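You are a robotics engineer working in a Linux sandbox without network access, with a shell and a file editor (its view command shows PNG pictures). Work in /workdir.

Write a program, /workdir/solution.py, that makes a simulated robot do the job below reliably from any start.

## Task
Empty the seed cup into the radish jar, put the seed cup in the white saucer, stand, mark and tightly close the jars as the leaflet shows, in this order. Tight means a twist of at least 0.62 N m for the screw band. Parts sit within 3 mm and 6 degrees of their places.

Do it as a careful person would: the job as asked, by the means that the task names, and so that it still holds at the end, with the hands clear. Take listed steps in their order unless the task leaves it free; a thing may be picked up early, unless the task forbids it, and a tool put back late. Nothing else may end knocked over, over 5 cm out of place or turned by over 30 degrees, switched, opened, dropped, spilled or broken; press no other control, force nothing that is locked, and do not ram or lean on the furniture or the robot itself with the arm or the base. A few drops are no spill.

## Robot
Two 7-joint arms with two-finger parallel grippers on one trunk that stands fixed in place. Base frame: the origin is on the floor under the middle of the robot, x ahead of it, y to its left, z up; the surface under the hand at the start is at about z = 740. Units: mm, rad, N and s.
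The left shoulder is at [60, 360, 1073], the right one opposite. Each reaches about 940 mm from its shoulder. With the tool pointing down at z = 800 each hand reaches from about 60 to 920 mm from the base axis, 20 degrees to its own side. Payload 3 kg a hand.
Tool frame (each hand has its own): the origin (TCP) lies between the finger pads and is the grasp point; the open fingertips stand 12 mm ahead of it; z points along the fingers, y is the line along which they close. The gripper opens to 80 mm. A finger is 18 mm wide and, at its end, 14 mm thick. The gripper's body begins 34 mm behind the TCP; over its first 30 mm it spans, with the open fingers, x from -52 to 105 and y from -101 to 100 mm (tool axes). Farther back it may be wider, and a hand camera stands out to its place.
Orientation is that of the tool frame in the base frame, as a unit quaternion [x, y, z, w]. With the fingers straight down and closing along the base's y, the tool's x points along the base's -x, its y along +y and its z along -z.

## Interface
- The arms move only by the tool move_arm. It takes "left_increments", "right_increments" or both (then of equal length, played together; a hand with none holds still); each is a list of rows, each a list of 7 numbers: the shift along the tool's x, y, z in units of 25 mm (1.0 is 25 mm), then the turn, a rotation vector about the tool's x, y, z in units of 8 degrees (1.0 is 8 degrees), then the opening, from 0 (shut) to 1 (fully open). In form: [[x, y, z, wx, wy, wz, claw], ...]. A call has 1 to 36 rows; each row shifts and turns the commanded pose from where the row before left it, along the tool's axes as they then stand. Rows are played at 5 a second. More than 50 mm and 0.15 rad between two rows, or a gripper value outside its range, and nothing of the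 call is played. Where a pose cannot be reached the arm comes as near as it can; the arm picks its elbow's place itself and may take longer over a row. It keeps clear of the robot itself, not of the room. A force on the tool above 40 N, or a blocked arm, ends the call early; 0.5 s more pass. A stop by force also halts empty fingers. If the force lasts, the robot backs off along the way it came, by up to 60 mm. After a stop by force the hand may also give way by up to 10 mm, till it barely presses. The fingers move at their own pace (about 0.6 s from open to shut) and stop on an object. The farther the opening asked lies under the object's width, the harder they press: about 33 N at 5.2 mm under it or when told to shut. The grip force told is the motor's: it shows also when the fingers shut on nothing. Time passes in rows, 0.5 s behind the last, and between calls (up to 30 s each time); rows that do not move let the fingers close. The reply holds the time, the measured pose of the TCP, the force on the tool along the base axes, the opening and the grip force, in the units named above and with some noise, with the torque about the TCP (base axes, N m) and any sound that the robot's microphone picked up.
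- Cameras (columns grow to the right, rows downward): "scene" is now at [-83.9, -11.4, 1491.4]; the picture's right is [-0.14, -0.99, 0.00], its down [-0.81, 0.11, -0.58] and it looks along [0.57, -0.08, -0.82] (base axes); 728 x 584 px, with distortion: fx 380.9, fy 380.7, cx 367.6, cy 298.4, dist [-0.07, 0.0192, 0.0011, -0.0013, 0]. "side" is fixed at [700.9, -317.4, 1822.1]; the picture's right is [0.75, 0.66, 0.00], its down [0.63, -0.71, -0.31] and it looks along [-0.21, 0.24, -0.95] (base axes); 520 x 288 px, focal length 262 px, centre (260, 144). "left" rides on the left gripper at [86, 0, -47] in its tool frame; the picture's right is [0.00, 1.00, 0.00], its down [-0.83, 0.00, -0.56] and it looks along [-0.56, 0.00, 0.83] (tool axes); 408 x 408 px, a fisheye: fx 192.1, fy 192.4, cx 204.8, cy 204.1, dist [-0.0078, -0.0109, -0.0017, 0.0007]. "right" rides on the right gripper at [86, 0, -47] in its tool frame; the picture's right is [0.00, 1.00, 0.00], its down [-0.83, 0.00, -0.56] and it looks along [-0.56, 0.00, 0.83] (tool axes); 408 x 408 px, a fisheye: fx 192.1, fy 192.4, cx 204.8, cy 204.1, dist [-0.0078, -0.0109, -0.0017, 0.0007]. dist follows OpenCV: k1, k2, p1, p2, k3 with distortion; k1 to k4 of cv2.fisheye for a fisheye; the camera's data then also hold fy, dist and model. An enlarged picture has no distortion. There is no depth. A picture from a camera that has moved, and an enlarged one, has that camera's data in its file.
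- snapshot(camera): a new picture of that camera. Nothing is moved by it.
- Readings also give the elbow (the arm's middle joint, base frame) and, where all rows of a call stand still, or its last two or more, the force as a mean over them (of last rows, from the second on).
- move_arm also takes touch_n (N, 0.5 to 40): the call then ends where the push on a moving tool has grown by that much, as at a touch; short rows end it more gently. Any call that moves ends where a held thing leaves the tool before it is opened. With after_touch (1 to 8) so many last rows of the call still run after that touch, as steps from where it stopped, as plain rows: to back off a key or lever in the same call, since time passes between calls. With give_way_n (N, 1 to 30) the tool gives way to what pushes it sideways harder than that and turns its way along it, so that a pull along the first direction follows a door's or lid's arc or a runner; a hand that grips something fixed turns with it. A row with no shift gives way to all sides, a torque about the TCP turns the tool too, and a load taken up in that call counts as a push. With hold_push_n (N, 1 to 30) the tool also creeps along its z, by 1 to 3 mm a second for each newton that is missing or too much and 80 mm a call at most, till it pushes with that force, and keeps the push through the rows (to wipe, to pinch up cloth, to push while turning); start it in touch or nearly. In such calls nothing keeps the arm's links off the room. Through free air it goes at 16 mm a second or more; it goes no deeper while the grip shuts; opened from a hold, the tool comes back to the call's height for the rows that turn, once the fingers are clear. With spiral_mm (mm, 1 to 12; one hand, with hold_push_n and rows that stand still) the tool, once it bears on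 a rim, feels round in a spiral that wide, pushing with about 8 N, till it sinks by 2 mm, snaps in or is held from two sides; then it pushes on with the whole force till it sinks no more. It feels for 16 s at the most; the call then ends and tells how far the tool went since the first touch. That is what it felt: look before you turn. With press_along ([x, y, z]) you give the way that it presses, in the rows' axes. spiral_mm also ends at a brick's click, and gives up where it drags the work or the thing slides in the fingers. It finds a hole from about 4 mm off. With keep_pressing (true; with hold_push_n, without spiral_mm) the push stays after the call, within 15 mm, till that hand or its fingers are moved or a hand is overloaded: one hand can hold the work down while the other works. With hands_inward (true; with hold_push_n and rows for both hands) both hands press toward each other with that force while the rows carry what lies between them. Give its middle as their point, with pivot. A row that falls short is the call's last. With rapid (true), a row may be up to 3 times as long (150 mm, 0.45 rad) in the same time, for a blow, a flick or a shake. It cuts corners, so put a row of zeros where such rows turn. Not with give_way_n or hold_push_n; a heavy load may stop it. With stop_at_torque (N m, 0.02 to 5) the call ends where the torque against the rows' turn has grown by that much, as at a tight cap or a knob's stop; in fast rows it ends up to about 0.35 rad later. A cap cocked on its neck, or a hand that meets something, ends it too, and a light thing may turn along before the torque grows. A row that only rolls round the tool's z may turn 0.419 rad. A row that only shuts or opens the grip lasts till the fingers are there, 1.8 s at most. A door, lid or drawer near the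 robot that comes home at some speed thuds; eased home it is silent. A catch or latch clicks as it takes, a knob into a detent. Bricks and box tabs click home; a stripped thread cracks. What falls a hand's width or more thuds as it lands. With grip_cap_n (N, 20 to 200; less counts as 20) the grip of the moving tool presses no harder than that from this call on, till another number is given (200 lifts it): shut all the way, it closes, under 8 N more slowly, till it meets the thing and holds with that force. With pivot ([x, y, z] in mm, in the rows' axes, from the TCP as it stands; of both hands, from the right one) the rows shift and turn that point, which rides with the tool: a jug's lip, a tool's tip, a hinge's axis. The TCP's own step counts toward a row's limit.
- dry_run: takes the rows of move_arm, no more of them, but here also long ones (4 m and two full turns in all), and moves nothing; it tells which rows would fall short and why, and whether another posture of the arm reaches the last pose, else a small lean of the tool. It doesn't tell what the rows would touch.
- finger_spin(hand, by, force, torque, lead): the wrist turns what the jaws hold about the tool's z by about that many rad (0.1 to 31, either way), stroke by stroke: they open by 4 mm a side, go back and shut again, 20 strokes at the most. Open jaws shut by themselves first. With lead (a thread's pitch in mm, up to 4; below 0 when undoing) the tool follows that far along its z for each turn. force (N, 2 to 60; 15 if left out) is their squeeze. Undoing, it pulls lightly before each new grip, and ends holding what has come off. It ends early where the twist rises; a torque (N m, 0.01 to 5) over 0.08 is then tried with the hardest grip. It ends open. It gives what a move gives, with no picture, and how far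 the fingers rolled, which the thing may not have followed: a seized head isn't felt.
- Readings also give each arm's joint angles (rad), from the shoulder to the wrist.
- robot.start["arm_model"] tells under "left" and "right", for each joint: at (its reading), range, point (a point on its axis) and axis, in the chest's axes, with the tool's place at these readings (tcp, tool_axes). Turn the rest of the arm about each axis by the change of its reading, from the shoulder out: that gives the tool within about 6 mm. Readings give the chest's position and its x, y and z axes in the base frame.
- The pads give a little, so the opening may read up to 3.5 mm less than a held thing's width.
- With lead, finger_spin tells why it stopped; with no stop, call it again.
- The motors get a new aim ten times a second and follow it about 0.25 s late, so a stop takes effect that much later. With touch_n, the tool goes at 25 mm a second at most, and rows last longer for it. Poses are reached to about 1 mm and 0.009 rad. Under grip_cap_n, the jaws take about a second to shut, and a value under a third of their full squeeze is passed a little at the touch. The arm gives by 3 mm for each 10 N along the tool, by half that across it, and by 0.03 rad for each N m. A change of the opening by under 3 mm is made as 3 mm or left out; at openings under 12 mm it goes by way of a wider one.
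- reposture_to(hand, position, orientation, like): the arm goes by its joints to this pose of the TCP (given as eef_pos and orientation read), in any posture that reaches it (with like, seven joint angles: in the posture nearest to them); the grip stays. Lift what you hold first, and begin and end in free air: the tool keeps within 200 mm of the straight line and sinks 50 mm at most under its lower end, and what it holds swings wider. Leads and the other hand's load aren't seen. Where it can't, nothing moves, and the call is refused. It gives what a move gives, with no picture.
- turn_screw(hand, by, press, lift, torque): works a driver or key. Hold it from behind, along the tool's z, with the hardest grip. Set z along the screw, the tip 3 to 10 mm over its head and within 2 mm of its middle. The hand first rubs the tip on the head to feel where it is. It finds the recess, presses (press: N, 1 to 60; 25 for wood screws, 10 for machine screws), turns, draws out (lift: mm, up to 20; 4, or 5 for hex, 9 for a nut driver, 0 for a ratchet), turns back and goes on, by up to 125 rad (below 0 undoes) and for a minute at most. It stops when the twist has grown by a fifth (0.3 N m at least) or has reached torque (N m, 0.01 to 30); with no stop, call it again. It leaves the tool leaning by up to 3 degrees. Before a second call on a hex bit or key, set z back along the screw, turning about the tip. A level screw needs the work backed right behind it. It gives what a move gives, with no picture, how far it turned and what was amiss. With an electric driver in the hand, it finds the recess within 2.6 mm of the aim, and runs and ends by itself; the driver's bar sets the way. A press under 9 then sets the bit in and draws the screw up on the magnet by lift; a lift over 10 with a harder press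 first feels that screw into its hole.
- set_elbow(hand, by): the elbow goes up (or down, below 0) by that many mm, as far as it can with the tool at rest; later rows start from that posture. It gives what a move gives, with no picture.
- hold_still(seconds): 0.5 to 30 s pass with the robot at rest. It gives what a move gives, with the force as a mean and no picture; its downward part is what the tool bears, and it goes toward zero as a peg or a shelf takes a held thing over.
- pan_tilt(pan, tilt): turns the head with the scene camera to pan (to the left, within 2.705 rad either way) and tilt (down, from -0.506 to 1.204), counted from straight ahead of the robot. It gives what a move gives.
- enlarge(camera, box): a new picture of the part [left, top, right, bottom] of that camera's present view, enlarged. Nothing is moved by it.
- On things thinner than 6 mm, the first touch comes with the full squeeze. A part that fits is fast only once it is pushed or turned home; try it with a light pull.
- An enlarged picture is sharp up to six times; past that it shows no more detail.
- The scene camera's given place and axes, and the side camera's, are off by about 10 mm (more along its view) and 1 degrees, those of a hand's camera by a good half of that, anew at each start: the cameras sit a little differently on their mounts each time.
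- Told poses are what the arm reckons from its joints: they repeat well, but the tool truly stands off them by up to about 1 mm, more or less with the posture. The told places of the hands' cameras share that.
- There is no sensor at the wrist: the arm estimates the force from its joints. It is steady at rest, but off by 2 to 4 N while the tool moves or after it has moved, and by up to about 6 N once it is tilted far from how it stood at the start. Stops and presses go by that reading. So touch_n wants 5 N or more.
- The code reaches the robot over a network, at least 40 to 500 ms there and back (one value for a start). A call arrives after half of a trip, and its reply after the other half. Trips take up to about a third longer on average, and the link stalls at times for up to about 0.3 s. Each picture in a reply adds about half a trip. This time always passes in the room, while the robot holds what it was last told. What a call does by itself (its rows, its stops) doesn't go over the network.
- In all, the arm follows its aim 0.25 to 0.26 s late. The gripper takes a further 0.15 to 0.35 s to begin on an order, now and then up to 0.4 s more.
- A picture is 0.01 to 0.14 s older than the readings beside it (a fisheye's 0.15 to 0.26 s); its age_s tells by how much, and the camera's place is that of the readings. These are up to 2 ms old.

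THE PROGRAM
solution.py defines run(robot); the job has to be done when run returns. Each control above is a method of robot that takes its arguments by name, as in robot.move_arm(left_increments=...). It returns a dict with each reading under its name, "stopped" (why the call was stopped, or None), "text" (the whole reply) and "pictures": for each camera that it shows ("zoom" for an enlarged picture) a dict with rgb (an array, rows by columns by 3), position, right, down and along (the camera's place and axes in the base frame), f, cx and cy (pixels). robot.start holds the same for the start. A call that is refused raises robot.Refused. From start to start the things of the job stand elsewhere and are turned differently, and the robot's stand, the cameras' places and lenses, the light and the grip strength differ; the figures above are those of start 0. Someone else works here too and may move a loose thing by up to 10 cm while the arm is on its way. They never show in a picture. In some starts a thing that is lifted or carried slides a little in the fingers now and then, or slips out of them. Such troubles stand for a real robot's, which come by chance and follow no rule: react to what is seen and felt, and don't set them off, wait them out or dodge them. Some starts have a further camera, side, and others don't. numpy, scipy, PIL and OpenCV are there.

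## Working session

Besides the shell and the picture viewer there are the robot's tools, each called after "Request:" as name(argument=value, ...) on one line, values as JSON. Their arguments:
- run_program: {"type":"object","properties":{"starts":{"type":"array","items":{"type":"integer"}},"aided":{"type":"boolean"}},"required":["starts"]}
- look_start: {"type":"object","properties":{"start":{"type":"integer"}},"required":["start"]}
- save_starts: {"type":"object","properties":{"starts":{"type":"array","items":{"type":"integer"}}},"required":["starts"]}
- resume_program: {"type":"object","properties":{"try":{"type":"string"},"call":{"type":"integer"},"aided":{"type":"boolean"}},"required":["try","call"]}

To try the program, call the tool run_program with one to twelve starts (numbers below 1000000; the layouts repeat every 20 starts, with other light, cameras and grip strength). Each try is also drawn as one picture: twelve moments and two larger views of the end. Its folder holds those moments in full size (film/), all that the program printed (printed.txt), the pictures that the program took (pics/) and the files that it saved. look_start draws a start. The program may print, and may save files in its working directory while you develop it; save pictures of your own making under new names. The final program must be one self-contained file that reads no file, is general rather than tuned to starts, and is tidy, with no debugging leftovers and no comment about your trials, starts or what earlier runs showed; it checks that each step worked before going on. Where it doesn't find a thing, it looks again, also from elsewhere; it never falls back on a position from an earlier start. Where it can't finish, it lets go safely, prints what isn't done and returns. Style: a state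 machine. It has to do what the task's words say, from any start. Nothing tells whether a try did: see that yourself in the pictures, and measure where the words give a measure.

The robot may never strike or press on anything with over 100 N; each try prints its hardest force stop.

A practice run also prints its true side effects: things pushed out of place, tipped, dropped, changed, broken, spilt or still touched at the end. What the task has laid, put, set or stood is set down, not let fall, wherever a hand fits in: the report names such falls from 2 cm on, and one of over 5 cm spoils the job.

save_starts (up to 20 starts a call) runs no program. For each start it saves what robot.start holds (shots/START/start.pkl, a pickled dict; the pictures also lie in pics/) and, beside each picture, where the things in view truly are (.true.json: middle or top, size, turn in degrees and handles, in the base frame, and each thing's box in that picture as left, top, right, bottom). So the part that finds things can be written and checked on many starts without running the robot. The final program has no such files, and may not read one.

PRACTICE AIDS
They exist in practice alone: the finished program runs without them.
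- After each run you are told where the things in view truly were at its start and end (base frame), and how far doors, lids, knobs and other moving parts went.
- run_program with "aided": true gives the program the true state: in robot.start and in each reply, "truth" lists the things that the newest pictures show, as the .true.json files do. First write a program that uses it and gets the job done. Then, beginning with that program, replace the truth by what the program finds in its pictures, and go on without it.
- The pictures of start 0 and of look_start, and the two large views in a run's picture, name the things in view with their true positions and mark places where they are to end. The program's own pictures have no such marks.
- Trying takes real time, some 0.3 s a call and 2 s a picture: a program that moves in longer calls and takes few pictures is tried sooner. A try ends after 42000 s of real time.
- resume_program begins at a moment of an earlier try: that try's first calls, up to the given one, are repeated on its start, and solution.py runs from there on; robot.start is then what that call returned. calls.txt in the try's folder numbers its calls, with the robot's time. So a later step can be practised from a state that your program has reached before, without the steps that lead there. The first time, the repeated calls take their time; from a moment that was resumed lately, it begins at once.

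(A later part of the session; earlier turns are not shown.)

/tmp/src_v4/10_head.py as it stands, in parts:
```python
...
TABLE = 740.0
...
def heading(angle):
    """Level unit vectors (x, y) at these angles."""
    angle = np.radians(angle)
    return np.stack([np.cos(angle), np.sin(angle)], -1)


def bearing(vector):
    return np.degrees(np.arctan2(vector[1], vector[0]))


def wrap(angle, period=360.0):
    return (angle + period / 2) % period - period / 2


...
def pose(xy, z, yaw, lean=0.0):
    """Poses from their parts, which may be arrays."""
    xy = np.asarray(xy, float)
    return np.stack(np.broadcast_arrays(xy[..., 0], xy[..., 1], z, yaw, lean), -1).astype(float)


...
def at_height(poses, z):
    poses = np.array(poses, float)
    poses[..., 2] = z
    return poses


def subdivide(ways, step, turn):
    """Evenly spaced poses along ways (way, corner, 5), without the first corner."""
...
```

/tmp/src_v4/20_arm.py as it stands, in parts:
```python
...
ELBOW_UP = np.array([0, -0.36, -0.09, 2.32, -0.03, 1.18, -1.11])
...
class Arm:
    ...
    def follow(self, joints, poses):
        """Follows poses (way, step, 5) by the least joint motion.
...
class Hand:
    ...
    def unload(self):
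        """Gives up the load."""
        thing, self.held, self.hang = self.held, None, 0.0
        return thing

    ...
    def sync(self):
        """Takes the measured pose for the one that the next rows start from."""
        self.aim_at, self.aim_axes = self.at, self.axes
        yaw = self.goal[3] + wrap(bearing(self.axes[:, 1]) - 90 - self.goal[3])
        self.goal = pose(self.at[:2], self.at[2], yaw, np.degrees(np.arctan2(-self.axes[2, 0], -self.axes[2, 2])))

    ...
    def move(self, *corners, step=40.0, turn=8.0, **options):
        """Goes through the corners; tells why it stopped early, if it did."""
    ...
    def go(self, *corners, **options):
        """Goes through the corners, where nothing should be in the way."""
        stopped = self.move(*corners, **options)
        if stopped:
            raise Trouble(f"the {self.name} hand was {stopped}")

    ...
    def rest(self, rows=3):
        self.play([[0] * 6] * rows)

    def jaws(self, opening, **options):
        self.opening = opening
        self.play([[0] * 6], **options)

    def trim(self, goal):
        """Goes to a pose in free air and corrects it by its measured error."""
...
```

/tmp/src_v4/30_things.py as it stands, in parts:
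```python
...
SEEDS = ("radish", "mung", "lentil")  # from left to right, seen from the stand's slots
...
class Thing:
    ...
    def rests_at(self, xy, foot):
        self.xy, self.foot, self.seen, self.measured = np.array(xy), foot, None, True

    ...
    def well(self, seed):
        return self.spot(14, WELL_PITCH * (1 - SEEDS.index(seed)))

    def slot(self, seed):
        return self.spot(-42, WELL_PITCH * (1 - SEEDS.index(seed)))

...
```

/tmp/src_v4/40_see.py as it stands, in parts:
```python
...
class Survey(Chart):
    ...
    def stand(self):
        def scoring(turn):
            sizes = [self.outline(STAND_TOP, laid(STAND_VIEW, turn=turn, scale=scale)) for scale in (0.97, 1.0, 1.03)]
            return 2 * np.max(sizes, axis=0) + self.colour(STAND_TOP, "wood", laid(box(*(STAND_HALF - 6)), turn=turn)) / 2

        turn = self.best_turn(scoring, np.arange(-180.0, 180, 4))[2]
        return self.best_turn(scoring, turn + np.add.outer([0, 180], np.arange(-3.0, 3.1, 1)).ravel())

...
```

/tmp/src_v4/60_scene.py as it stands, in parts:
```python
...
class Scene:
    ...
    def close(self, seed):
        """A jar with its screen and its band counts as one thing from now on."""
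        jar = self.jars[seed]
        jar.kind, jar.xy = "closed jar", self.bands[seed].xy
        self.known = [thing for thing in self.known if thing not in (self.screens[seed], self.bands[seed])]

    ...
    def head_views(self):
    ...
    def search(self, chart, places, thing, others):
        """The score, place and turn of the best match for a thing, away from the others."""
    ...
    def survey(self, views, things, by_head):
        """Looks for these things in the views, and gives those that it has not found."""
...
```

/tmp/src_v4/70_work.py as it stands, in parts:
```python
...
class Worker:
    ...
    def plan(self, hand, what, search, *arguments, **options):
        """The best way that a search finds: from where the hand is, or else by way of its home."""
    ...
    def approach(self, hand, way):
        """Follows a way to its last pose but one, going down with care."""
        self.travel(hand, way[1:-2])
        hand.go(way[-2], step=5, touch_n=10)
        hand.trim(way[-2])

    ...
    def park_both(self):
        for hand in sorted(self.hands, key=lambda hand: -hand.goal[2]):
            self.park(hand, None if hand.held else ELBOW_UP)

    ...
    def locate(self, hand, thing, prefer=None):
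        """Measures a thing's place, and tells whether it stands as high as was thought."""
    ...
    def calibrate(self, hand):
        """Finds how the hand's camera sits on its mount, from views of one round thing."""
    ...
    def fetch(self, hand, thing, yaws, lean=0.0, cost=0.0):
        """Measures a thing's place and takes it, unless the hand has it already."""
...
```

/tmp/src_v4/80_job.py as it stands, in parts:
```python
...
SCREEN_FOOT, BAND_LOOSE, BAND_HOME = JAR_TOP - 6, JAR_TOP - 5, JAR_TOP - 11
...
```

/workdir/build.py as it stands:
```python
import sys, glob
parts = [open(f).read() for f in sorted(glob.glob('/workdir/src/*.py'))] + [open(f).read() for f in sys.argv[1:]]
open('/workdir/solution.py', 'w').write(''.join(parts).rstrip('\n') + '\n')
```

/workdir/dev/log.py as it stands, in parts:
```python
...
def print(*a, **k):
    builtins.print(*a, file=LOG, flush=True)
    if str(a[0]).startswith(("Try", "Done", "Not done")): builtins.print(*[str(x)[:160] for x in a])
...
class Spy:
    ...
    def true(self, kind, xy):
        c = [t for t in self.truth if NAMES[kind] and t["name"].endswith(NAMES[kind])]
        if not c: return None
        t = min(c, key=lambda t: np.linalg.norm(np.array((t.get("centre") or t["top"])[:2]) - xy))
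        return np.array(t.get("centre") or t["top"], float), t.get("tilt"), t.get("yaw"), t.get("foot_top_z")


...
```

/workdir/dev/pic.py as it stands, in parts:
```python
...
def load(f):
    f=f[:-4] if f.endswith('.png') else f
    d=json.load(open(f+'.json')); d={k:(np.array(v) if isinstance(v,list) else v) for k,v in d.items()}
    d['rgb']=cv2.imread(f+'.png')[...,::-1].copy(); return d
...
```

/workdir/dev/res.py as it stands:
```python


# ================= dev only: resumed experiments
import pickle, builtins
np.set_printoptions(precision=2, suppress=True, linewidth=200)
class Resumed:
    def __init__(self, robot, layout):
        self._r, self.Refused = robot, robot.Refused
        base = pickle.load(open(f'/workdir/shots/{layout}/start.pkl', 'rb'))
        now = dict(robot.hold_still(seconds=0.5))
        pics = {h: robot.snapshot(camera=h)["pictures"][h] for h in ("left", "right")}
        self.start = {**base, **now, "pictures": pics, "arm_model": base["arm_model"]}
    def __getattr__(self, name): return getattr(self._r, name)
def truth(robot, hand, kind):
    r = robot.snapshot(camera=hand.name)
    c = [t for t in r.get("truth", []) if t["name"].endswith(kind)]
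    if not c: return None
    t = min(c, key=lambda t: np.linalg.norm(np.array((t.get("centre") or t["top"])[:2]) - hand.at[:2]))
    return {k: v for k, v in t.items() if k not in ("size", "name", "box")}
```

View /workdir/pics/mk.png

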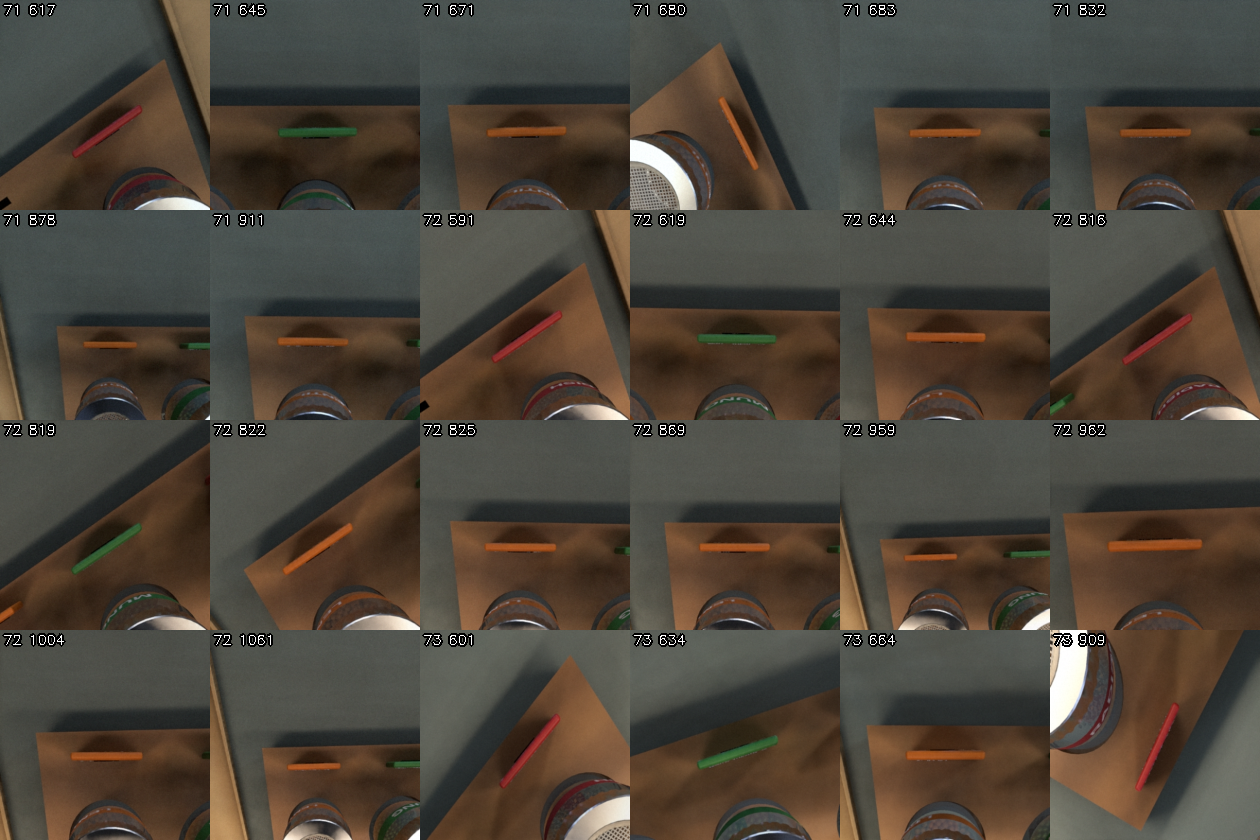

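```bash
cd /workdir
cat > dev/bands.py <<'E'
import sys,glob,re
for run in sorted(sum([glob.glob(f'/workdir/runs/{p}_start*') for p in sys.argv[1:]],[])):
    state='';seq=[];pre=''
    def flush():
        global seq,pre
        if seq: print(run[-11:],state[14:20],len(seq),pre,' '.join(f'{z:.0f}' for z in seq))
        seq=[];pre=''
    for l in open(run+'/log.txt'):
        m=re.match(r'\[\d+ \d+s\] (\S.*)',l)
        if m or l.startswith('Try'): flush(); state=m.group(1) if m else ''; continue
        if 'put a band' in state:
            if 'landed' in l: seq.append(float(re.search(r'landed \[(.*)\]',l).group(1).split()[2]))
            if ' over ' in l: pre+=l.split('band',1)[1].split('gap')[0]
            if 'sight screen' in l and 'err [' in l: pre+=' serr '+l.split('err')[1].strip()
E
python3 dev/bands.py 034 036
```

```text
034_start55 the ra 4  serr [ 1.4 -0.9] tilt 0 yaw 222 own [ 0.2 -0.3] dz -7.5 tilt 0  11 12 12 -0
034_start55 the mu 6  serr [ 1.4 -0.6] tilt 0 yaw 216 own [ 0.2 -0.2] dz -8.2 tilt 0  12 12 12 12 12 -0
034_start55 the le 1  serr [ 1.3 -0.8] tilt 0 yaw 212 own [-0.5 -0.5] dz -7.4 tilt 0  -1
034_start56 the ra 20  serr [-0.5 -1.2] tilt 0 yaw 220 own [ 0.5 -0.5] dz -8.1 tilt 0  12 12 5 12 12 12 12 12 5 5 12 11 12 12 5 12 12 5 12 0
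034_start56 the mu 2  serr [-0.5 -0.6] tilt 0 yaw 214 own [-1.3 -0.5] dz -7.2 tilt 0  11 -1
034_start56 the le 1  serr [-0.7 -1. ] tilt 0 yaw 207 own [ 0.8 -0.9] dz -7.7 tilt 0  -0
034_start57 the ra 20  serr [ 0.3 -1.8] tilt 0 yaw 216 own [ 1.  -0.7] dz -6.3 tilt 0  11 11 11 11 11 10 10 11 11 11 11 11 11 11 11 11 11 11 11 11
034_start57 the ra 11  serr [ 0.6 -2.4] tilt 0 yaw 216 own [ 0.5 -0.6] dz -7.1 tilt 0  11 12 12 12 12 12 12 5 12 5 -0
034_start57 the mu 17  serr [-0.3 -2.3] tilt 0 yaw 211 own [ 0.8 -1. ] dz -7.4 tilt 0  12 12 12 11 12 12 12 12 12 12 12 12 12 12 12 12 -1
034_start57 the le 4  serr [ 0.2 -1.4] tilt 0 yaw 205 own [-0.3 -0.9] dz -7.2 tilt 0  4 4 11 -1
034_start58 the ra 2  serr [ 1.4 -0.4] tilt 0 yaw 218 own [-1.  -0.9] dz -7.2 tilt 0  5 -1
034_start58 the mu 1  serr [ 0.6 -0.6] tilt 0 yaw 212 own [-0.1 -0.7] dz -6.9 tilt 1  -1
034_start58 the le 2  serr [ 0.5 -0.6] tilt 0 yaw 205 own [-0.3 -0.6] dz -6.6 tilt 0  4 -1
034_start59 the ra 1  serr [ 0.3 -0.4] tilt 0 yaw 215 own [0. 0.] dz -7.7 tilt 0  -1
034_start59 the mu 1  serr [-0.4  0.3] tilt 0 yaw 208 own [ 0.6 -0.1] dz -6.7 tilt 0  -1
034_start59 the le 4  serr [-0.3 -0. ] tilt 0 yaw 201 own [ 0.5 -0.4] dz -6.9 tilt 0  5 11 11 -0
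034_start65 the ra 8  serr [-0.2  0.2] tilt 0 yaw 215 own [-0.6 -0.4] dz -8.8 tilt 0  6 6 12 6 13 12 13 0
034_start65 the mu 4  serr [-0.4  0.1] tilt 0 yaw 209 own [-1.7 -0.1] dz -6.4 tilt 0  11 4 3 -1
034_start65 the le 1  serr [-0.1  0.2] tilt 0 yaw 202 own [0.2 0.2] dz -6.9 tilt 0  -1
034_start68 the ra 1  serr [-1.6 -0.1] tilt 0 yaw 218 own [-0.5  0.2] dz -8.3 tilt 1  0
034_start68 the mu 1  serr [-1.6  0.4] tilt 0 yaw 212 own [-0.3  0.2] dz -7.2 tilt 0  -1
034_start68 the le 4  serr [-1.6  0.5] tilt 0 yaw 205 own [-0.  -0.5] dz -7.0 tilt 1  4 11 4 -1
036_start71 the ra 20  12 12 12 12 11 12 12 12 12 11 12 12 12 12 12 12 12 5 12 11
036_start71 the ra 2  12 -0
036_start71 the mu 4  11 11 4 -1
036_start71 the le 2  4 -1
036_start72 the ra 9  5 6 12 12 12 12 12 12 -0
036_start72 the mu 15  4 7 11 3 4 4 4 4 3 9 3 10 10 10 -2
036_start72 the le 5  4 12 11 12 -0
036_start73 the ra 5  4 4 11 4 -1
036_start73 the mu 16  4 4 4 4 4 4 4 4 4 4 10 4 10 4 11 -1
036_start73 the le 1  -0
036_start74 the ra 6  5 12 12 12 12 0
036_start74 the mu 1  -0
036_start74 the le 1  -1
036_start75 the ra 8  6 13 6 12 13 13 13 0
036_start75 the mu 1  -1
036_start75 the le 20  11 11 11 11 11 11 11 11 11 10 11 11 11 11 11 11 11 11 11 11
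036_start75 the le 20  12 12 12 12 12 12 5 12 12 5 5 5 5 5 5 5 12 11 12 11
036_start75 the le 6  5 12 12 5 5 -0
036_start76 the ra 8  5 12 12 5 12 13 12 0
036_start76 the mu 6  4 12 12 12 12 -0
036_start76 the le 18  12 5 5 5 12 5 12 12 5 5 5 4 12 12 12 4 12 -0
036_start77 the ra 1  -0
036_start77 the mu 20  5 12 12 12 12 12 12 12 12 12 12 12 12 12 12 12 12 12 12 12
036_start77 the mu 15  6 13 12 12 12 8 12 12 12 12 12 12 12 12 0
036_start77 the le 5  10 11 11 11 1
036_start78 the ra 3  12 5 0
036_start78 the mu 20  4 10 4 10 11 4 11 11 4 4 11 4 4 4 11 11 4 4 11 4
036_start78 the mu 18  5 11 12 12 12 12 12 4 4 4 12 5 11 4 11 4 11 -0
036_start78 the le 10  4 11 11 11 4 4 4 10 11 -1
036_start79 the ra 5  11 12 12 12 -0
036_start79 the mu 2  12 -1
036_start79 the le 4  11 11 12 -0
036_start80 the ra 20  13 13 13 13 13 13 13 13 13 13 13 13 13 13 13 13 13 13 13 13
036_start80 the ra 20  11 11 12 11 12 12 4 12 12 5 4 11 4 4 11 5 4 4 10 13
036_start80 the ra 1  -0
036_start80 the mu 6  5 12 12 12 12 -0
036_start80 the le 1  -1
036_start81 the ra 3  4 4 -0
036_start81 the mu 20  12 13 13 13 13 12 13 12 6 12 13 12 6 6 6 6 13 11 13 13
```

```bash
cd /workdir
cat >> dev/res.py <<'E'

def restore(robot, layout, calibrate=("right",), cls=None):
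    """a Job whose belief is taken from the truth (aided resume)"""
    robot = Resumed(robot, layout); job = (cls or Job)(robot); sc = job.scene
    for h in job.hands:
        h.goal[3] = bearing(h.at[:2] - h.arm.points[1, :2]) - 60 * h.side; h.sync()
        j7 = h.joints[6]; best = None
        for k in (-360, 0, 360):
            g = h.goal + [0, 0, 0, k, 0]; e = np.abs(h.arm.follow(ELBOW_UP, subdivide(np.array([[h.home, g]]), 25, 8))[0][0, -1] - h.joints).max()
            if best is None or e < best[0]: best = (e, g)
        h.goal = best[1]
    job.park_both(); views = sc.head_views(); sc.survey(views, sc.fixtures + [sc.stand], True)
    T = robot.snapshot(camera="scene")["truth"]
    def get(name): return [t for t in T if t["name"] == name and "centre" in t]
    def put(thing, t, placed):
        thing.rests_at(t["centre"][:2], t["foot_top_z"][0]); thing.placed = placed
        if thing not in sc.known: sc.known.append(thing)
    t = get("wooden jar stand")[0]; put(sc.stand, t, True); sc.stand.turn = wrap(t["yaw"] + 90); sc.stand.foot = TABLE
    t = get("seed cup")[0]; put(sc.cup, t, True); sc.saucer.rests_at(t["centre"][:2], sc.cup.foot - 4); sc.saucer.placed = True; sc.known.append(sc.saucer)
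    for seed in SEEDS:
        t = get(seed + " jar")[0]; put(sc.jars[seed], t, np.linalg.norm(t["centre"][:2] - sc.stand.well(seed)) < 8)
        t = get(seed + " marker")[0]; put(sc.markers[seed], t, np.linalg.norm(t["centre"][:2] - sc.stand.slot(seed)) < 8); sc.markers[seed].turn = sc.stand.turn if sc.markers[seed].placed else sc.boards[1].turn
    for name, group in (("sprouting screen", sc.screens), ("screw band", sc.bands)):
        left = get(name); todo = []
        for seed in SEEDS:
            t = [t for t in left if np.linalg.norm(t["centre"][:2] - sc.jars[seed].xy) < 6]
            if t: put(group[seed], t[0], True); left.remove(t[0])
            else: todo.append(seed)
        for seed, t in zip(todo, left): put(group[seed], t, False)
    for seed in SEEDS:
        if sc.bands[seed].placed: sc.close(seed)
    for name in calibrate: job.calibrate(getattr(job, name))
    return job
E
cat > dev/e8.py <<'E'

BAND_BORE = 25.5
HOOK = ((-25, 31, 4), (-25, 31, -9), (-25, 23.5, -9), (-12, 23.5, -9), (0, 24.5, -9), (0, 25.5, -9))
def hook(hand, xy, top, yaw):
    lean, out, over = np.array(HOOK, float).T
    c, s = heading(lean).T
    return pose(xy + (out - hand.hang * s - BAND_BORE * c)[:, None] * heading(yaw), top + over + hand.hang * c - BAND_BORE * s, yaw, lean)
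def run(robot):
    job = restore(robot, 0); sc = job.scene; hand = job.right; robot = job.robot
    screen, band = sc.screens["radish"], sc.bands["radish"]
    wound = bearing(screen.xy - hand.arm.points[1, :2]) + 180
    job.fetch(hand, band, hand.yaws)
    def state():
        T = robot.snapshot(camera="right")["truth"]; out = []
        for name in ("radish jar", "sprouting screen", "screw band"):
            t = min([t for t in T if t["name"] == name], key=lambda t: np.linalg.norm(t["centre"][:2] - screen.xy))
            out.append(f'{name[-4:]} {np.array(t["centre"]) - [*screen.xy, 0]} t{t.get("tilt")}')
        return " ".join(out)
    np.set_printoptions(precision=1)
    for k, err in enumerate([(0, 0), (3, 0), (-3, 0), (0, 3), (0, -3), (2.5, 2.5), (-2.5, -2.5), (2.5, -2.5), (-2.5, 2.5), (0, 4.5), (4.5, 0), (-4.5, 0)]):
        if k % 3 == 0: job.locate(hand, screen, wound)
        xy = screen.xy + np.array(err) @ heading(np.array([wound, wound + 90]))
        way = job.plan(hand, "x", job.seats, xy + 7 * heading(wound + 90), screen.top, wound, depth=2.0) if k % 3 == 0 else None
        if way is not None: job.approach(hand, way)
        else: hand.trim(pose(xy + 7 * heading(wound + 90), screen.top + hand.hang + 7, wound))
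        hand.move(at_height(hand.goal, screen.top + hand.hang - 7), step=1.2, touch_n=5.5)
        hand.hang = hand.at[2] - screen.top
        hand.go(at_height(hand.goal, hand.goal[2] + 6), step=5)
        path = hook(hand, xy, screen.top, wound)
        hand.trim(path[0])
        r = hand.move(*path[1:], step=1.5, turn=2.0, touch_n=8)
        mid = (hand.goal.copy(), hand.force.copy(), state())
        hand.move(at_height(hand.goal, BAND_LOOSE + hand.hang - 7), step=1.2, touch_n=5.5)
        print(err, f"hang {hand.hang:.1f}", r and r[:20], "lean", round(mid[0][4]), mid[1], mid[2], "| over", round(hand.at[2] - hand.hang - BAND_LOOSE, 1), flush=True)
        hand.go(at_height(hand.goal, screen.top + hand.hang + 8), step=3)
        print("      after", state(), flush=True)
E
python3 build.py dev/res.py dev/e8.py; python3 - <<'E'
import json,glob
print(json.load(open(glob.glob('/workdir/shots/0/pics/*scene*.true.json')[0]))[:5] if isinstance(json.load(open(glob.glob('/workdir/shots/0/pics/*scene*.true.json')[0])),list) else str(json.load(open(glob.glob('/workdir/shots/0/pics/*scene*.true.json')[0])))[:1500])
E
```

```text
{'time_s': 0.0, 'things': [{'name': 'seed cup', 'centre': [577.0, 205.0, 763.0], 'size': [40.0, 39.0, 34.0], 'yaw': -165.0, 'tilt': 0, 'foot_top_z': [746.0, 780.0], 'box': [232, 261, 250, 280]}, {'name': 'radish jar', 'centre': [665.0, 206.0, 798.0], 'size': [58.0, 58.0, 105.0], 'yaw': -93.0, 'tilt': 0, 'foot_top_z': [746.0, 851.0], 'box': [223, 215, 255, 257]}, {'name': 'cup saucer', 'top': [623.0, 370.0, 750.0], 'size': [57.0, 57.0], 'yaw': 101.0}, {'name': 'wooden jar stand', 'centre': [697.0, -4.0, 757.0], 'size': [264.0, 112.0, 34.0], 'yaw': -82.0, 'tilt': 0, 'foot_top_z': [740.0, 774.0], 'box': [268, 204, 371, 258]}, {'name': 'radish marker', 'centre':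 [745.0, -395.0, 770.0], 'size': [44.0, 4.0, 48.0], 'yaw': -90.0, 'tilt': 0, 'foot_top_z': [746.0, 794.0], 'box': [445, 195, 460, 204]}, {'name': 'sprouting screen', 'centre': [545.0, -227.0, 752.0], 'size': [49.0, 49.0, 13.0], 'yaw': -90.0, 'tilt': 0, 'foot_top_z': [746.0, 759.0], 'box': [400, 255, 420, 271]}, {'name': 'mung jar', 'centre': [775.0, 306.0, 798.0], 'size': [58.0, 58.0, 105.0], 'yaw': -93.0, 'tilt': 0, 'foot_top_z': [746.0, 851.0], 'box': [189, 192, 221, 233]}, {'name': 'mung marker', 'centre': [745.0, -235.0, 770.0], 'size': [44.0, 4.0, 48.0], 'yaw': -90.0, 'tilt': 0, 'foot_top_z': [746.0, 794.0], 'box': [390, 200, 406, 210]}, {'name': 'sprouting screen', 'centre': [532.0, -308.0, 752.0], 'size': [49.0, 49.0, 13.0], 'yaw': -18.0, 'tilt': 0, 'foot_top_z': [746.0, 759.0], 'box': [432, 256, 451, 272]}, {'name'
```

Request:
resume_program(try="036_start80", call=286, aided=true)

```text
start 80: the program crashed; ended at 915 s after 170 calls; force stops 0; side effects: seed band is still touched; picture: runs/037_start80/film.png
truly, at the start (base frame, mm): seed cup middle [577.0, 205.0, 763.0], turned -165.0 degrees; radish jar middle [665.0, 206.0, 798.0], turned -93.0 degrees; cup saucer top [623.0, 370.0, 750.0], turned 101.0 degrees; wooden jar stand middle [697.0, -4.0, 757.0], turned -82.0 degrees; radish marker middle [745.0, -395.0, 770.0], turned -90.0 degrees; sprouting screen middle [545.0, -227.0, 752.0], turned -90.0 degrees; mung jar middle [775.0, 306.0, 798.0], turned -93.0 degrees; mung marker middle [745.0, -235.0, 770.0], turned -90.0 degrees; sprouting screen middle [532.0, -308.0, 752.0], turned -18.0 degrees; lentil jar middle [560.0, 81.0, 792.0], turned 84.0 degrees; lentil marker middle [745.0, -315.0, 770.0], turned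 -90.0 degrees; sprouting screen middle [514.0, -426.0, 752.0], turned -171.0 degrees; screw band middle [640.0, -227.0, 756.0], turned 90.0 degrees; screw band middle [694.0, -339.0, 756.0], turned 178.0 degrees; screw band middle [617.0, -395.0, 756.0], turned 173.0 degrees; jar board middle [661.0, 295.0, 745.0], turned -88.0 degrees
truly, at the end (base frame, mm): seed cup middle [623.0, 369.0, 767.0], turned -75.0 degrees; radish jar middle [632.0, 41.0, 946.0], turned -128.0 degrees; cup saucer top [623.0, 370.0, 750.0], turned 101.0 degrees; wooden jar stand middle [686.0, 0.0, 757.0], turned -90.0 degrees; radish marker middle [745.0, -395.0, 770.0], turned -90.0 degrees; sprouting screen middle [702.0, 0.0, 857.0], turned -86.0 degrees; mung jar middle [701.0, 0.0, 804.0], turned -123.0 degrees; mung marker middle [745.0, -235.0, 770.0], turned -90.0 degrees; sprouting screen middle [631.0, 40.0, 999.0], turned 88.0 degrees; lentil jar middle [699.0, -86.0, 804.0], turned 84.0 degrees; lentil marker middle [745.0, -315.0, 770.0], turned -90.0 degrees; sprouting screen middle [699.0, -86.0, 857.0], turned -171.0 degrees; screw band middle [632.0, 41.0, 1004.0], turned -94.0 degrees; screw band middle [694.0, -339.0, 756.0], turned 178.0 degrees; screw band middle [617.0, -395.0, 756.0], turned 173.0 degrees; leaflet middle [950.0, -18.0, 873.0], turned -91.0 degrees
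 2.2]  jar [ -0.1   1.6 805. ] t0 reen [  1.9   1.6 858. ] t0 band [  1.9   1.6 870. ] t5 | over 1.8
      after  jar [ -1.1   1.6 804. ] t0 reen [  0.9   1.6 857. ] t0 band [  1.9   1.6 886. ] t0
(0, 3) hang 18.9 None lean 0 [-0.1  1.8  5.2]  jar [ -0.9   1.1 805. ] t0 reen [  0.1   0.1 858. ] t0 band [  1.1  -0.9 867. ] t0 | over 5.3
      after  jar [ -0.9   1.1 804. ] t0 reen [  0.1   0.1 857. ] t0 band [  1.1  -1.9 882. ] t0
(0, -3) hang 18.7 stopped in row 29 (r lean -2 [-1.2 -1.2  0.4]  jar [ -0.9   1.1 804. ] t0 reen [  0.1   2.1 857. ] t0 band [ -0.9   3.1 873. ] t2 | over 6.3
      after  jar [ -0.9   1.1 804. ] t0 reen [  0.1   2.1 857. ] t0 band [  0.1   3.1 881. ] t3
(2.5, 2.5) hang 19.2 stopped in row 25 (r lean -8 [-1.6 -0.3  1.6]  jar [  0.1   1.1 804. ] t0 reen [  1.1   0.1 857. ] t0 band [ -0.9  -2.9 873. ] t8 | over 9.7
      after  jar [  0.1   1.1 804. ] t0 reen [  0.1   0.1 857. ] t0 band [ -0.9  -2.9 883. ] t8
(-2.5, -2.5) hang 18.8 None lean 0 [ 0.4 -0.2  0.2]  jar [ -0.5   2.6 805. ] t0 reen [ -0.5   2.6 858. ] t0 band [ -0.5   2.6 865. ] t0 | over 0.0
      after  jar [ -0.5   2.6 824. ] t0 reen [  0.5   2.6 877. ] t0 band [ -0.5   2.6 882. ] t0
(2.5, -2.5) hang 27.5 stopped in row 25 (r lean -9 [-0.4  2.   0.7]  jar [  3.5   4.6 825. ] t10 reen [ -4.5  -1.4 877. ] t10 band [ -4.5  -0.4 882. ] t10 | over 11.2
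      after  jar [  4.5   4.6 834. ] t10 reen [ -4.5  -1.4 886. ] t10 band [ -4.5  -0.4 891. ] t10
(-2.5, 2.5) hang 28.8 stopped in row 24 (r lean -10 [-0.6  0.4  2.1]  jar [  9.5   5.6 827. ] t11 reen [  1.5  -1.4 879. ] t11 band [  1.5  -1.4 884. ] t11 | over 11.5
      after  jar [ 10.5   5.6 835. ] t11 reen [  1.5  -1.4 887. ] t11 band [  1.5  -0.4 892. ] t11
Traceback (most recent call last):
  File "solution.py", line 1651, in run
    if k % 3 == 0: job.locate(hand, screen, wound)
                   ~~~~~~~~~~^^^^^^^^^^^^^^^^^^^^^
  File "solution.py", line 955, in locate
    xy, turn, height = self.measure(hand, thing.kind, thing.xy, thing.top, turn, prefer, within)
                       ~~~~~~~~~~~~^^^^^^^^^^^^^^^^^^^^^^^^^^^^^^^^^^^^^^^^^^^^^^^^^^^^^^^^^^^^^
  File "solution.py", line 948, in measure
    raise Trouble(f"no {kind} is seen where it was")
<run_path>.Trouble: no screen is seen where it was
```

```bash
cd /workdir; ls runs | tail -3; cat runs/037_start80/printed.txt | cut -c1-220 | head -40
```

```text
036_start80
036_start81
037_start80
(0, 0) hang 18.8 None lean 0 [-0.9 -1.7  6.9]  jar [ -1.1   0.6 805. ] t1 reen [ -1.1  -0.4 858. ] t1 band [ -0.1  -0.4 868. ] t1 | over 5.0
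      after  jar [ -1.1   1.6 804. ] t0 reen [ -0.1   0.6 857. ] t0 band [ -0.1  -0.4 882. ] t0
(3, 0) hang 18.8 None lean 0 [-0.2 -0.2  1.2]  jar [ -1.1   1.6 804. ] t0 reen [ -1.1   0.6 857. ] t0 band [ -2.1  -1.4 866. ] t12 | over 2.7
      after  jar [ -1.1   1.6 804. ] t0 reen [ -1.1   0.6 857. ] t0 band [ -2.1  -1.4 882. ] t12
(-3, 0) hang 22.2 None lean 0 [-0.6  0.3  2.2]  jar [ -0.1   1.6 805. ] t0 reen [  1.9   1.6 858. ] t0 band [  1.9   1.6 870. ] t5 | over 1.8
      after  jar [ -1.1   1.6 804. ] t0 reen [  0.9   1.6 857. ] t0 band [  1.9   1.6 886. ] t0
(0, 3) hang 18.9 None lean 0 [-0.1  1.8  5.2]  jar [ -0.9   1.1 805. ] t0 reen [  0.1   0.1 858. ] t0 band [  1.1  -0.9 867. ] t0 | over 5.3
      after  jar [ -0.9   1.1 804. ] t0 reen [  0.1   0.1 857. ] t0 band [  1.1  -1.9 882. ] t0
(0, -3) hang 18.7 stopped in row 29 (r lean -2 [-1.2 -1.2  0.4]  jar [ -0.9   1.1 804. ] t0 reen [  0.1   2.1 857. ] t0 band [ -0.9   3.1 873. ] t2 | over 6.3
      after  jar [ -0.9   1.1 804. ] t0 reen [  0.1   2.1 857. ] t0 band [  0.1   3.1 881. ] t3
(2.5, 2.5) hang 19.2 stopped in row 25 (r lean -8 [-1.6 -0.3  1.6]  jar [  0.1   1.1 804. ] t0 reen [  1.1   0.1 857. ] t0 band [ -0.9  -2.9 873. ] t8 | over 9.7
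      after  jar [  0.1   1.1 804. ] t0 reen [  0.1   0.1 857. ] t0 band [ -0.9  -2.9 883. ] t8
(-2.5, -2.5) hang 18.8 None lean 0 [ 0.4 -0.2  0.2]  jar [ -0.5   2.6 805. ] t0 reen [ -0.5   2.6 858. ] t0 band [ -0.5   2.6 865. ] t0 | over 0.0
      after  jar [ -0.5   2.6 824. ] t0 reen [  0.5   2.6 877. ] t0 band [ -0.5   2.6 882. ] t0
(2.5, -2.5) hang 27.5 stopped in row 25 (r lean -9 [-0.4  2.   0.7]  jar [  3.5   4.6 825. ] t10 reen [ -4.5  -1.4 877. ] t10 band [ -4.5  -0.4 882. ] t10 | over 11.2
      after  jar [  4.5   4.6 834. ] t10 reen [ -4.5  -1.4 886. ] t10 band [ -4.5  -0.4 891. ] t10
(-2.5, 2.5) hang 28.8 stopped in row 24 (r lean -10 [-0.6  0.4  2.1]  jar [  9.5   5.6 827. ] t11 reen [  1.5  -1.4 879. ] t11 band [  1.5  -1.4 884. ] t11 | over 11.5
      after  jar [ 10.5   5.6 835. ] t11 reen [  1.5  -1.4 887. ] t11 band [  1.5  -0.4 892. ] t11
Traceback (most recent call last):
  File "solution.py", line 1651, in run
    if k % 3 == 0: job.locate(hand, screen, wound)
                   ~~~~~~~~~~^^^^^^^^^^^^^^^^^^^^^
  File "solution.py", line 955, in locate
    xy, turn, height = self.measure(hand, thing.kind, thing.xy, thing.top, turn, prefer, within)
                       ~~~~~~~~~~~~^^^^^^^^^^^^^^^^^^^^^^^^^^^^^^^^^^^^^^^^^^^^^^^^^^^^^^^^^^^^^
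  File "solution.py", line 948, in measure
    raise Trouble(f"no {kind} is seen where it was")
<run_path>.Trouble: no screen is seen where it was
```

```bash
cd /workdir
cat > /tmp/b.py <<'E'
import glob,re,numpy as np
np.set_printoptions(precision=1,suppress=True)
for run in sorted(glob.glob('/workdir/runs/034_start*')+glob.glob('/workdir/runs/036_start*')):
    state='';off=np.zeros(2);out=[];seq=[];scr=None
    def flush():
        global seq,off
        if seq and scr is not None:
            w=np.arctan2(scr[1]+360,scr[0]-60)+np.pi; A=np.array([[np.cos(w),np.sin(w)],[-np.sin(w),np.cos(w)]])
            good=[k for k,s in enumerate(seq) if s[2]<7.5]
            out.append(f'{good[0]+1}:{A@(off+seq[good[0]][:2])}' if good else 'none')
            if seq[-1][2]<3: off=off+0.6*seq[-1][:2]
        seq=[]
    for l in open(run+'/log.txt'):
        m=re.match(r'\[\d+ \d+s\] (\S.*)',l)
        if m or l.startswith('Try'): flush(); state=m.group(1) if m else ''; continue
        if 'put a band' in state:
            if 'landed' in l: seq.append(np.array(re.search(r'landed \[(.*)\]',l).group(1).split(),float))
            if 'sight screen' in l: scr=np.array(re.search(r'score \S+ \[([^\]]*)\]',l).group(1).split(),float)
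    print(run[-2:],*out)
E
python3 /tmp/b.py
```

```text
55 4:[0.7 0.2] 6:[ 0.5 -0.9] 1:[ 1.2 -0.6]
56 3:[-1.5 -0.2] 2:[-0.6 -0.3] 1:[-0.6  0.1]
57 none 8:[-2.  -0.9] 17:[-2.5 -1.7] 1:[-2.3 -1.6]
58 1:[-0.2 -0.2] 1:[0.6 0.2] 1:[0.7 0.3]
59 1:[0.1 0.1] 1:[-0.6  0.2] 1:[-1.4 -0.2]
65 1:[-0.4 -0.4] 2:[1.2 1.2] 1:[-0.4  0.6]
68 1:[-0.5  0.5] 1:[-1.1  1.2] 1:[-1.   0.6]
69
70
71 18:[0.1 1.9] 2:[-0.1  1.2] 3:[-0.1  1.8] 1:[-0.2  1.1]
72 1:[0.3 0.2] 1:[-0.2 -1.2] 1:[1.3 0.2]
73 1:[-0.2  0.3] 1:[0.1 0.4] 1:[0.2 1.2]
74 1:[-0.1 -0.2] 1:[ 0.6 -0.6] 1:[ 0.3 -0.5]
75 1:[-0.5 -0.2] 1:[-0.8  0.3] none 7:[-2.6 -0.1] 1:[-1.3  0.4]
76 1:[-0.1  0.5] 1:[-0.3  0.1] 2:[-0.3 -0.6]
77 1:[ 0.  -0.1] 1:[-0.5 -0.6] 1:[-0.8 -0.4] 5:[-0.2 -0.6]
78 2:[0.8 0.9] 1:[0.7 0.3] 1:[ 0.5 -0.2] 1:[1.3 0.3]
79 5:[-1.1  0.7] 2:[-0.   0.7] 4:[-1.7  1.1]
80 none 7:[-1.  -0.9] 1:[-0.3  0.2] 1:[-1.  -0.5] 1:[ 0.3 -1.2]
81 1:[-0.6 -0.1] 9:[-2.9  0.1]
```

```bash
cd /workdir; cat > dev/e9.py <<'E'

BAND_BORE = 25.5
HOOK = ((-25, 32, 4), (-25, 32, -11), (-25, 24, -11), (-12, 23, -11), (-6, 23, -11))
ERRS = [(0, 0), (2.5, 2), (-2.5, -2)]
def hook(hand, xy, top, yaw):
    lean, out, over = np.array(HOOK, float).T
    c, s = heading(lean).T
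    return pose(xy + (out - hand.hang * s - BAND_BORE * c)[:, None] * heading(yaw), top + over + hand.hang * c - BAND_BORE * s, yaw, lean)
def run(robot):
    job = restore(robot, 0); sc = job.scene; hand = job.right; robot = job.robot
    np.set_printoptions(precision=1)
    for seed, err in zip(SEEDS, ERRS):
        screen, band = sc.screens[seed], sc.bands[seed]
        wound = bearing(screen.xy - hand.arm.points[1, :2]) + 180; A = heading(np.array([wound, wound + 90]))
        job.fetch(hand, band, hand.yaws)
        def state(tag):
            T = robot.snapshot(camera="right")["truth"]; out = []
            for name in (seed + " jar", "sprouting screen", "screw band"):
                t = min([t for t in T if t["name"] == name], key=lambda t: np.linalg.norm(t["centre"][:2] - screen.xy))
                out.append(f'{name[-4:]} {A @ (t["centre"][:2] - screen.xy)} {t["foot_top_z"]} t{t.get("tilt")}')
            print("   ", tag, *out, "lean", round(hand.goal[4]), hand.force, flush=True)
        job.locate(hand, screen, wound)
        xy = screen.xy + np.array(err) @ A
        job.approach(hand, job.plan(hand, "x", job.seats, xy + 7 * A[1], screen.top, wound, depth=2.0))
        hand.move(at_height(hand.goal, screen.top + hand.hang - 7), step=1.2, touch_n=5.5)
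        hand.hang = hand.at[2] - screen.top; print(err, "hang", round(hand.hang, 1))
        hand.go(at_height(hand.goal, hand.goal[2] + 6), step=5)
        path = hook(hand, xy, screen.top, wound)
        hand.trim(path[0]); state("above")
        for k, p in enumerate(path[1:]):
            r = hand.move(p, step=1.5, turn=2.0, touch_n=8); state(f"{k} {bool(r)}")
            if r: break
        hand.jaws(62); hand.unload(); hand.rest(); state("open")
        z = BAND_LOOSE + 20
        hand.go(pose(screen.xy, z, wound), step=3, turn=4); state("level")
        for yaw in wound - np.array([0, 60, 120]):
            side = heading(yaw + 90)
            hand.go(pose(screen.xy, z, yaw), step=5)
            hand.go(*[pose(screen.xy + d * side, z, yaw) for d in (5.5, -5.5, 0)], step=2.0); state("nudged")
        hand.go(at_height(hand.goal, 905), step=15); band.rests_at(screen.xy, BAND_LOOSE)
E
python3 build.py dev/res.py dev/e9.py
```

```text
(no output)
```

Request:
resume_program(try="036_start80", call=286, aided=true)

```text
start 80: the program ran to its end; ended at 905 s after 174 calls; force stops 0; side effects: none; picture: runs/038_start80/film.png
truly, at the start (base frame, mm): seed cup middle [577.0, 205.0, 763.0], turned -165.0 degrees; radish jar middle [665.0, 206.0, 798.0], turned -93.0 degrees; cup saucer top [623.0, 370.0, 750.0], turned 101.0 degrees; wooden jar stand middle [697.0, -4.0, 757.0], turned -82.0 degrees; radish marker middle [745.0, -395.0, 770.0], turned -90.0 degrees; sprouting screen middle [545.0, -227.0, 752.0], turned -90.0 degrees; mung jar middle [775.0, 306.0, 798.0], turned -93.0 degrees; mung marker middle [745.0, -235.0, 770.0], turned -90.0 degrees; sprouting screen middle [532.0, -308.0, 752.0], turned -18.0 degrees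; lentil jar middle [560.0, 81.0, 792.0], turned 84.0 degrees; lentil marker middle [745.0, -315.0, 770.0], turned -90.0 degrees; sprouting screen middle [514.0, -426.0, 752.0], turned -171.0 degrees; screw band middle [640.0, -227.0, 756.0], turned 90.0 degrees; screw band middle [694.0, -339.0, 756.0], turned 178.0 degrees; screw band middle [617.0, -395.0, 756.0], turned 173.0 degrees; jar board middle [661.0, 295.0, 745.0], turned -88.0 degrees
truly, at the end (base frame, mm): seed cup middle [623.0, 369.0, 767.0], turned -75.0 degrees; radish jar middle [701.0, 85.0, 804.0], turned -124.0 degrees; cup saucer top [623.0, 370.0, 750.0], turned 101.0 degrees; wooden jar stand middle [686.0, 0.0, 757.0], turned -90.0 degrees; radish marker middle [745.0, -395.0, 770.0], turned -90.0 degrees; sprouting screen middle [701.0, -1.0, 857.0], turned -99.0 degrees; mung jar middle [700.0, -1.0, 804.0], turned -124.0 degrees; mung marker middle [745.0, -235.0, 770.0], turned -90.0 degrees; sprouting screen middle [701.0, 85.0, 857.0], turned 105.0 degrees; lentil jar middle [700.0, -87.0, 804.0], turned 79.0 degrees; lentil marker middle [745.0, -315.0, 770.0], turned -90.0 degrees; sprouting screen middle [699.0, -88.0, 857.0], turned 100.0 degrees; screw band middle [701.0, 85.0, 862.0], turned -109.0 degrees; screw band middle [700.0, -1.0, 862.0], turned -159.0 degrees; screw band middle [699.0, -98.0, 866.0], turned -160.0 degrees; leaflet middle [950.0, -18.0, 873.0], turned -91.0 degrees
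t0 reen [ 0.3 -0.3] [851.0, 864.0] t0 band [7.2 1.7] [850.0, 895.0] t25 lean -25 [-1.6 -1.1  2.5]
    2 False  jar [-0.1 -1.1] [752.0, 858.0] t1 reen [-1.4  0.7] [851.0, 866.0] t2 band [2.2 1. ] [853.0, 888.0] t13 lean -12 [-2.4 -0.9  5.5]
    3 False  jar [ 0.7 -1.6] [752.0, 857.0] t0 reen [0.8 0.6] [851.0, 864.0] t0 band [2.2 1. ] [855.0, 879.0] t3 lean -6 [-1.5  1.2  5.6]
    open  jar [ 0.7 -1.6] [752.0, 857.0] t0 reen [1.7 0.1] [851.0, 864.0] t0 band [1.3 1.5] [850.0, 879.0] t7 lean -6 [ 0.7 -0.7  0.8]
    level  jar [ 0.7 -1.6] [752.0, 857.0] t0 reen [1.7 0.1] [851.0, 864.0] t0 band [1.3 1.5] [850.0, 879.0] t7 lean 0 [-0.8 -0.5  0.9]
    nudged  jar [ 2.1 -1.2] [752.0, 857.0] t0 reen [1.7 0.1] [851.0, 864.0] t0 band [ 2.1 -1.2] [852.0, 872.0] t0 lean 0 [-0.6  0.7  0. ]
    nudged  jar [ 2.1 -1.2] [752.0, 857.0] t0 reen [ 1.2 -0.7] [851.0, 864.0] t0 band [ 2.1 -1.2] [852.0, 872.0] t0 lean 0 [ 0.2 -0.1  0.4]
    nudged  jar [ 2.1 -1.2] [752.0, 857.0] t0 reen [ 1.2 -0.7] [851.0, 864.0] t0 band [ 2.1 -1.2] [852.0, 872.0] t0 lean 0 [0.1 0.  1. ]
(-2.5, -2) hang 18.0
    above  jar [-0.1 -0.3] [752.0, 857.0] t0 reen [-0.1 -0.3] [851.0, 864.0] t0 band [12.1 -2.3] [865.0, 910.0] t25 lean -25 [-1.7 -1.   1.8]
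    0 False  jar [-0.1 -0.3] [752.0, 857.0] t0 reen [-0.5 -1.3] [851.0, 864.0] t0 band [11.7 -3.2] [850.0, 895.0] t25 lean -25 [-0.6  0.   3.4]
    1 False  jar [-1.4 -0.9] [752.0, 859.0] t1 reen [-3.6 -1. ] [851.0, 865.0] t1 band [ 3.6 -1.9] [849.0, 894.0] t25 lean -25 [-0.7 -0.5  2.3]
    2 False  jar [-2.3 -0.5] [751.0, 859.0] t2 reen [-5.4 -2.4] [851.0, 867.0] t4 band [-1.8 -1.8] [852.0, 887.0] t14 lean -12 [0.1 0.5 3.6]
    3 True  jar [-3.6 -1. ] [751.0, 860.0] t3 reen [-6.3 -2. ] [851.0, 867.0] t3 band [-3.1 -2.3] [851.0, 885.0] t14 lean -7 [-0.9 -1.5  3.7]
    open  jar [-0.5 -1.3] [752.0, 857.0] t0 reen [ 1.7 -1.1] [851.0, 864.0] t0 band [ 4.5 -2.3] [844.0, 885.0] t23 lean -7 [-1.4  0.8  1.1]
    level  jar [-0.5 -1.3] [752.0, 857.0] t0 reen [ 1.7 -1.1] [851.0, 864.0] t0 band [ 4.5 -2.3] [844.0, 885.0] t23 lean 0 [-0.7  1.   1.2]
    nudged  jar [-0.6  1. ] [752.0, 857.0] t0 reen [-2.3 -0.5] [851.0, 864.0] t0 band [-11.    2.2] [838.0, 895.0] t36 lean 0 [-0.8  0.2  2.1]
    nudged  jar [-0.6  1. ] [752.0, 857.0] t0 reen [-1.1  2.3] [851.0, 864.0] t0 band [-7.8  9.5] [836.0, 896.0] t38 lean 0 [-2.1  1.9  1. ]
    nudged  jar [-0.6  1. ] [752.0, 857.0] t0 reen [0.7 1.5] [851.0, 864.0] t0 band [ 3.7 11.1] [836.0, 896.0] t38 lean 0 [-1.  -0.5 -1.2]
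```

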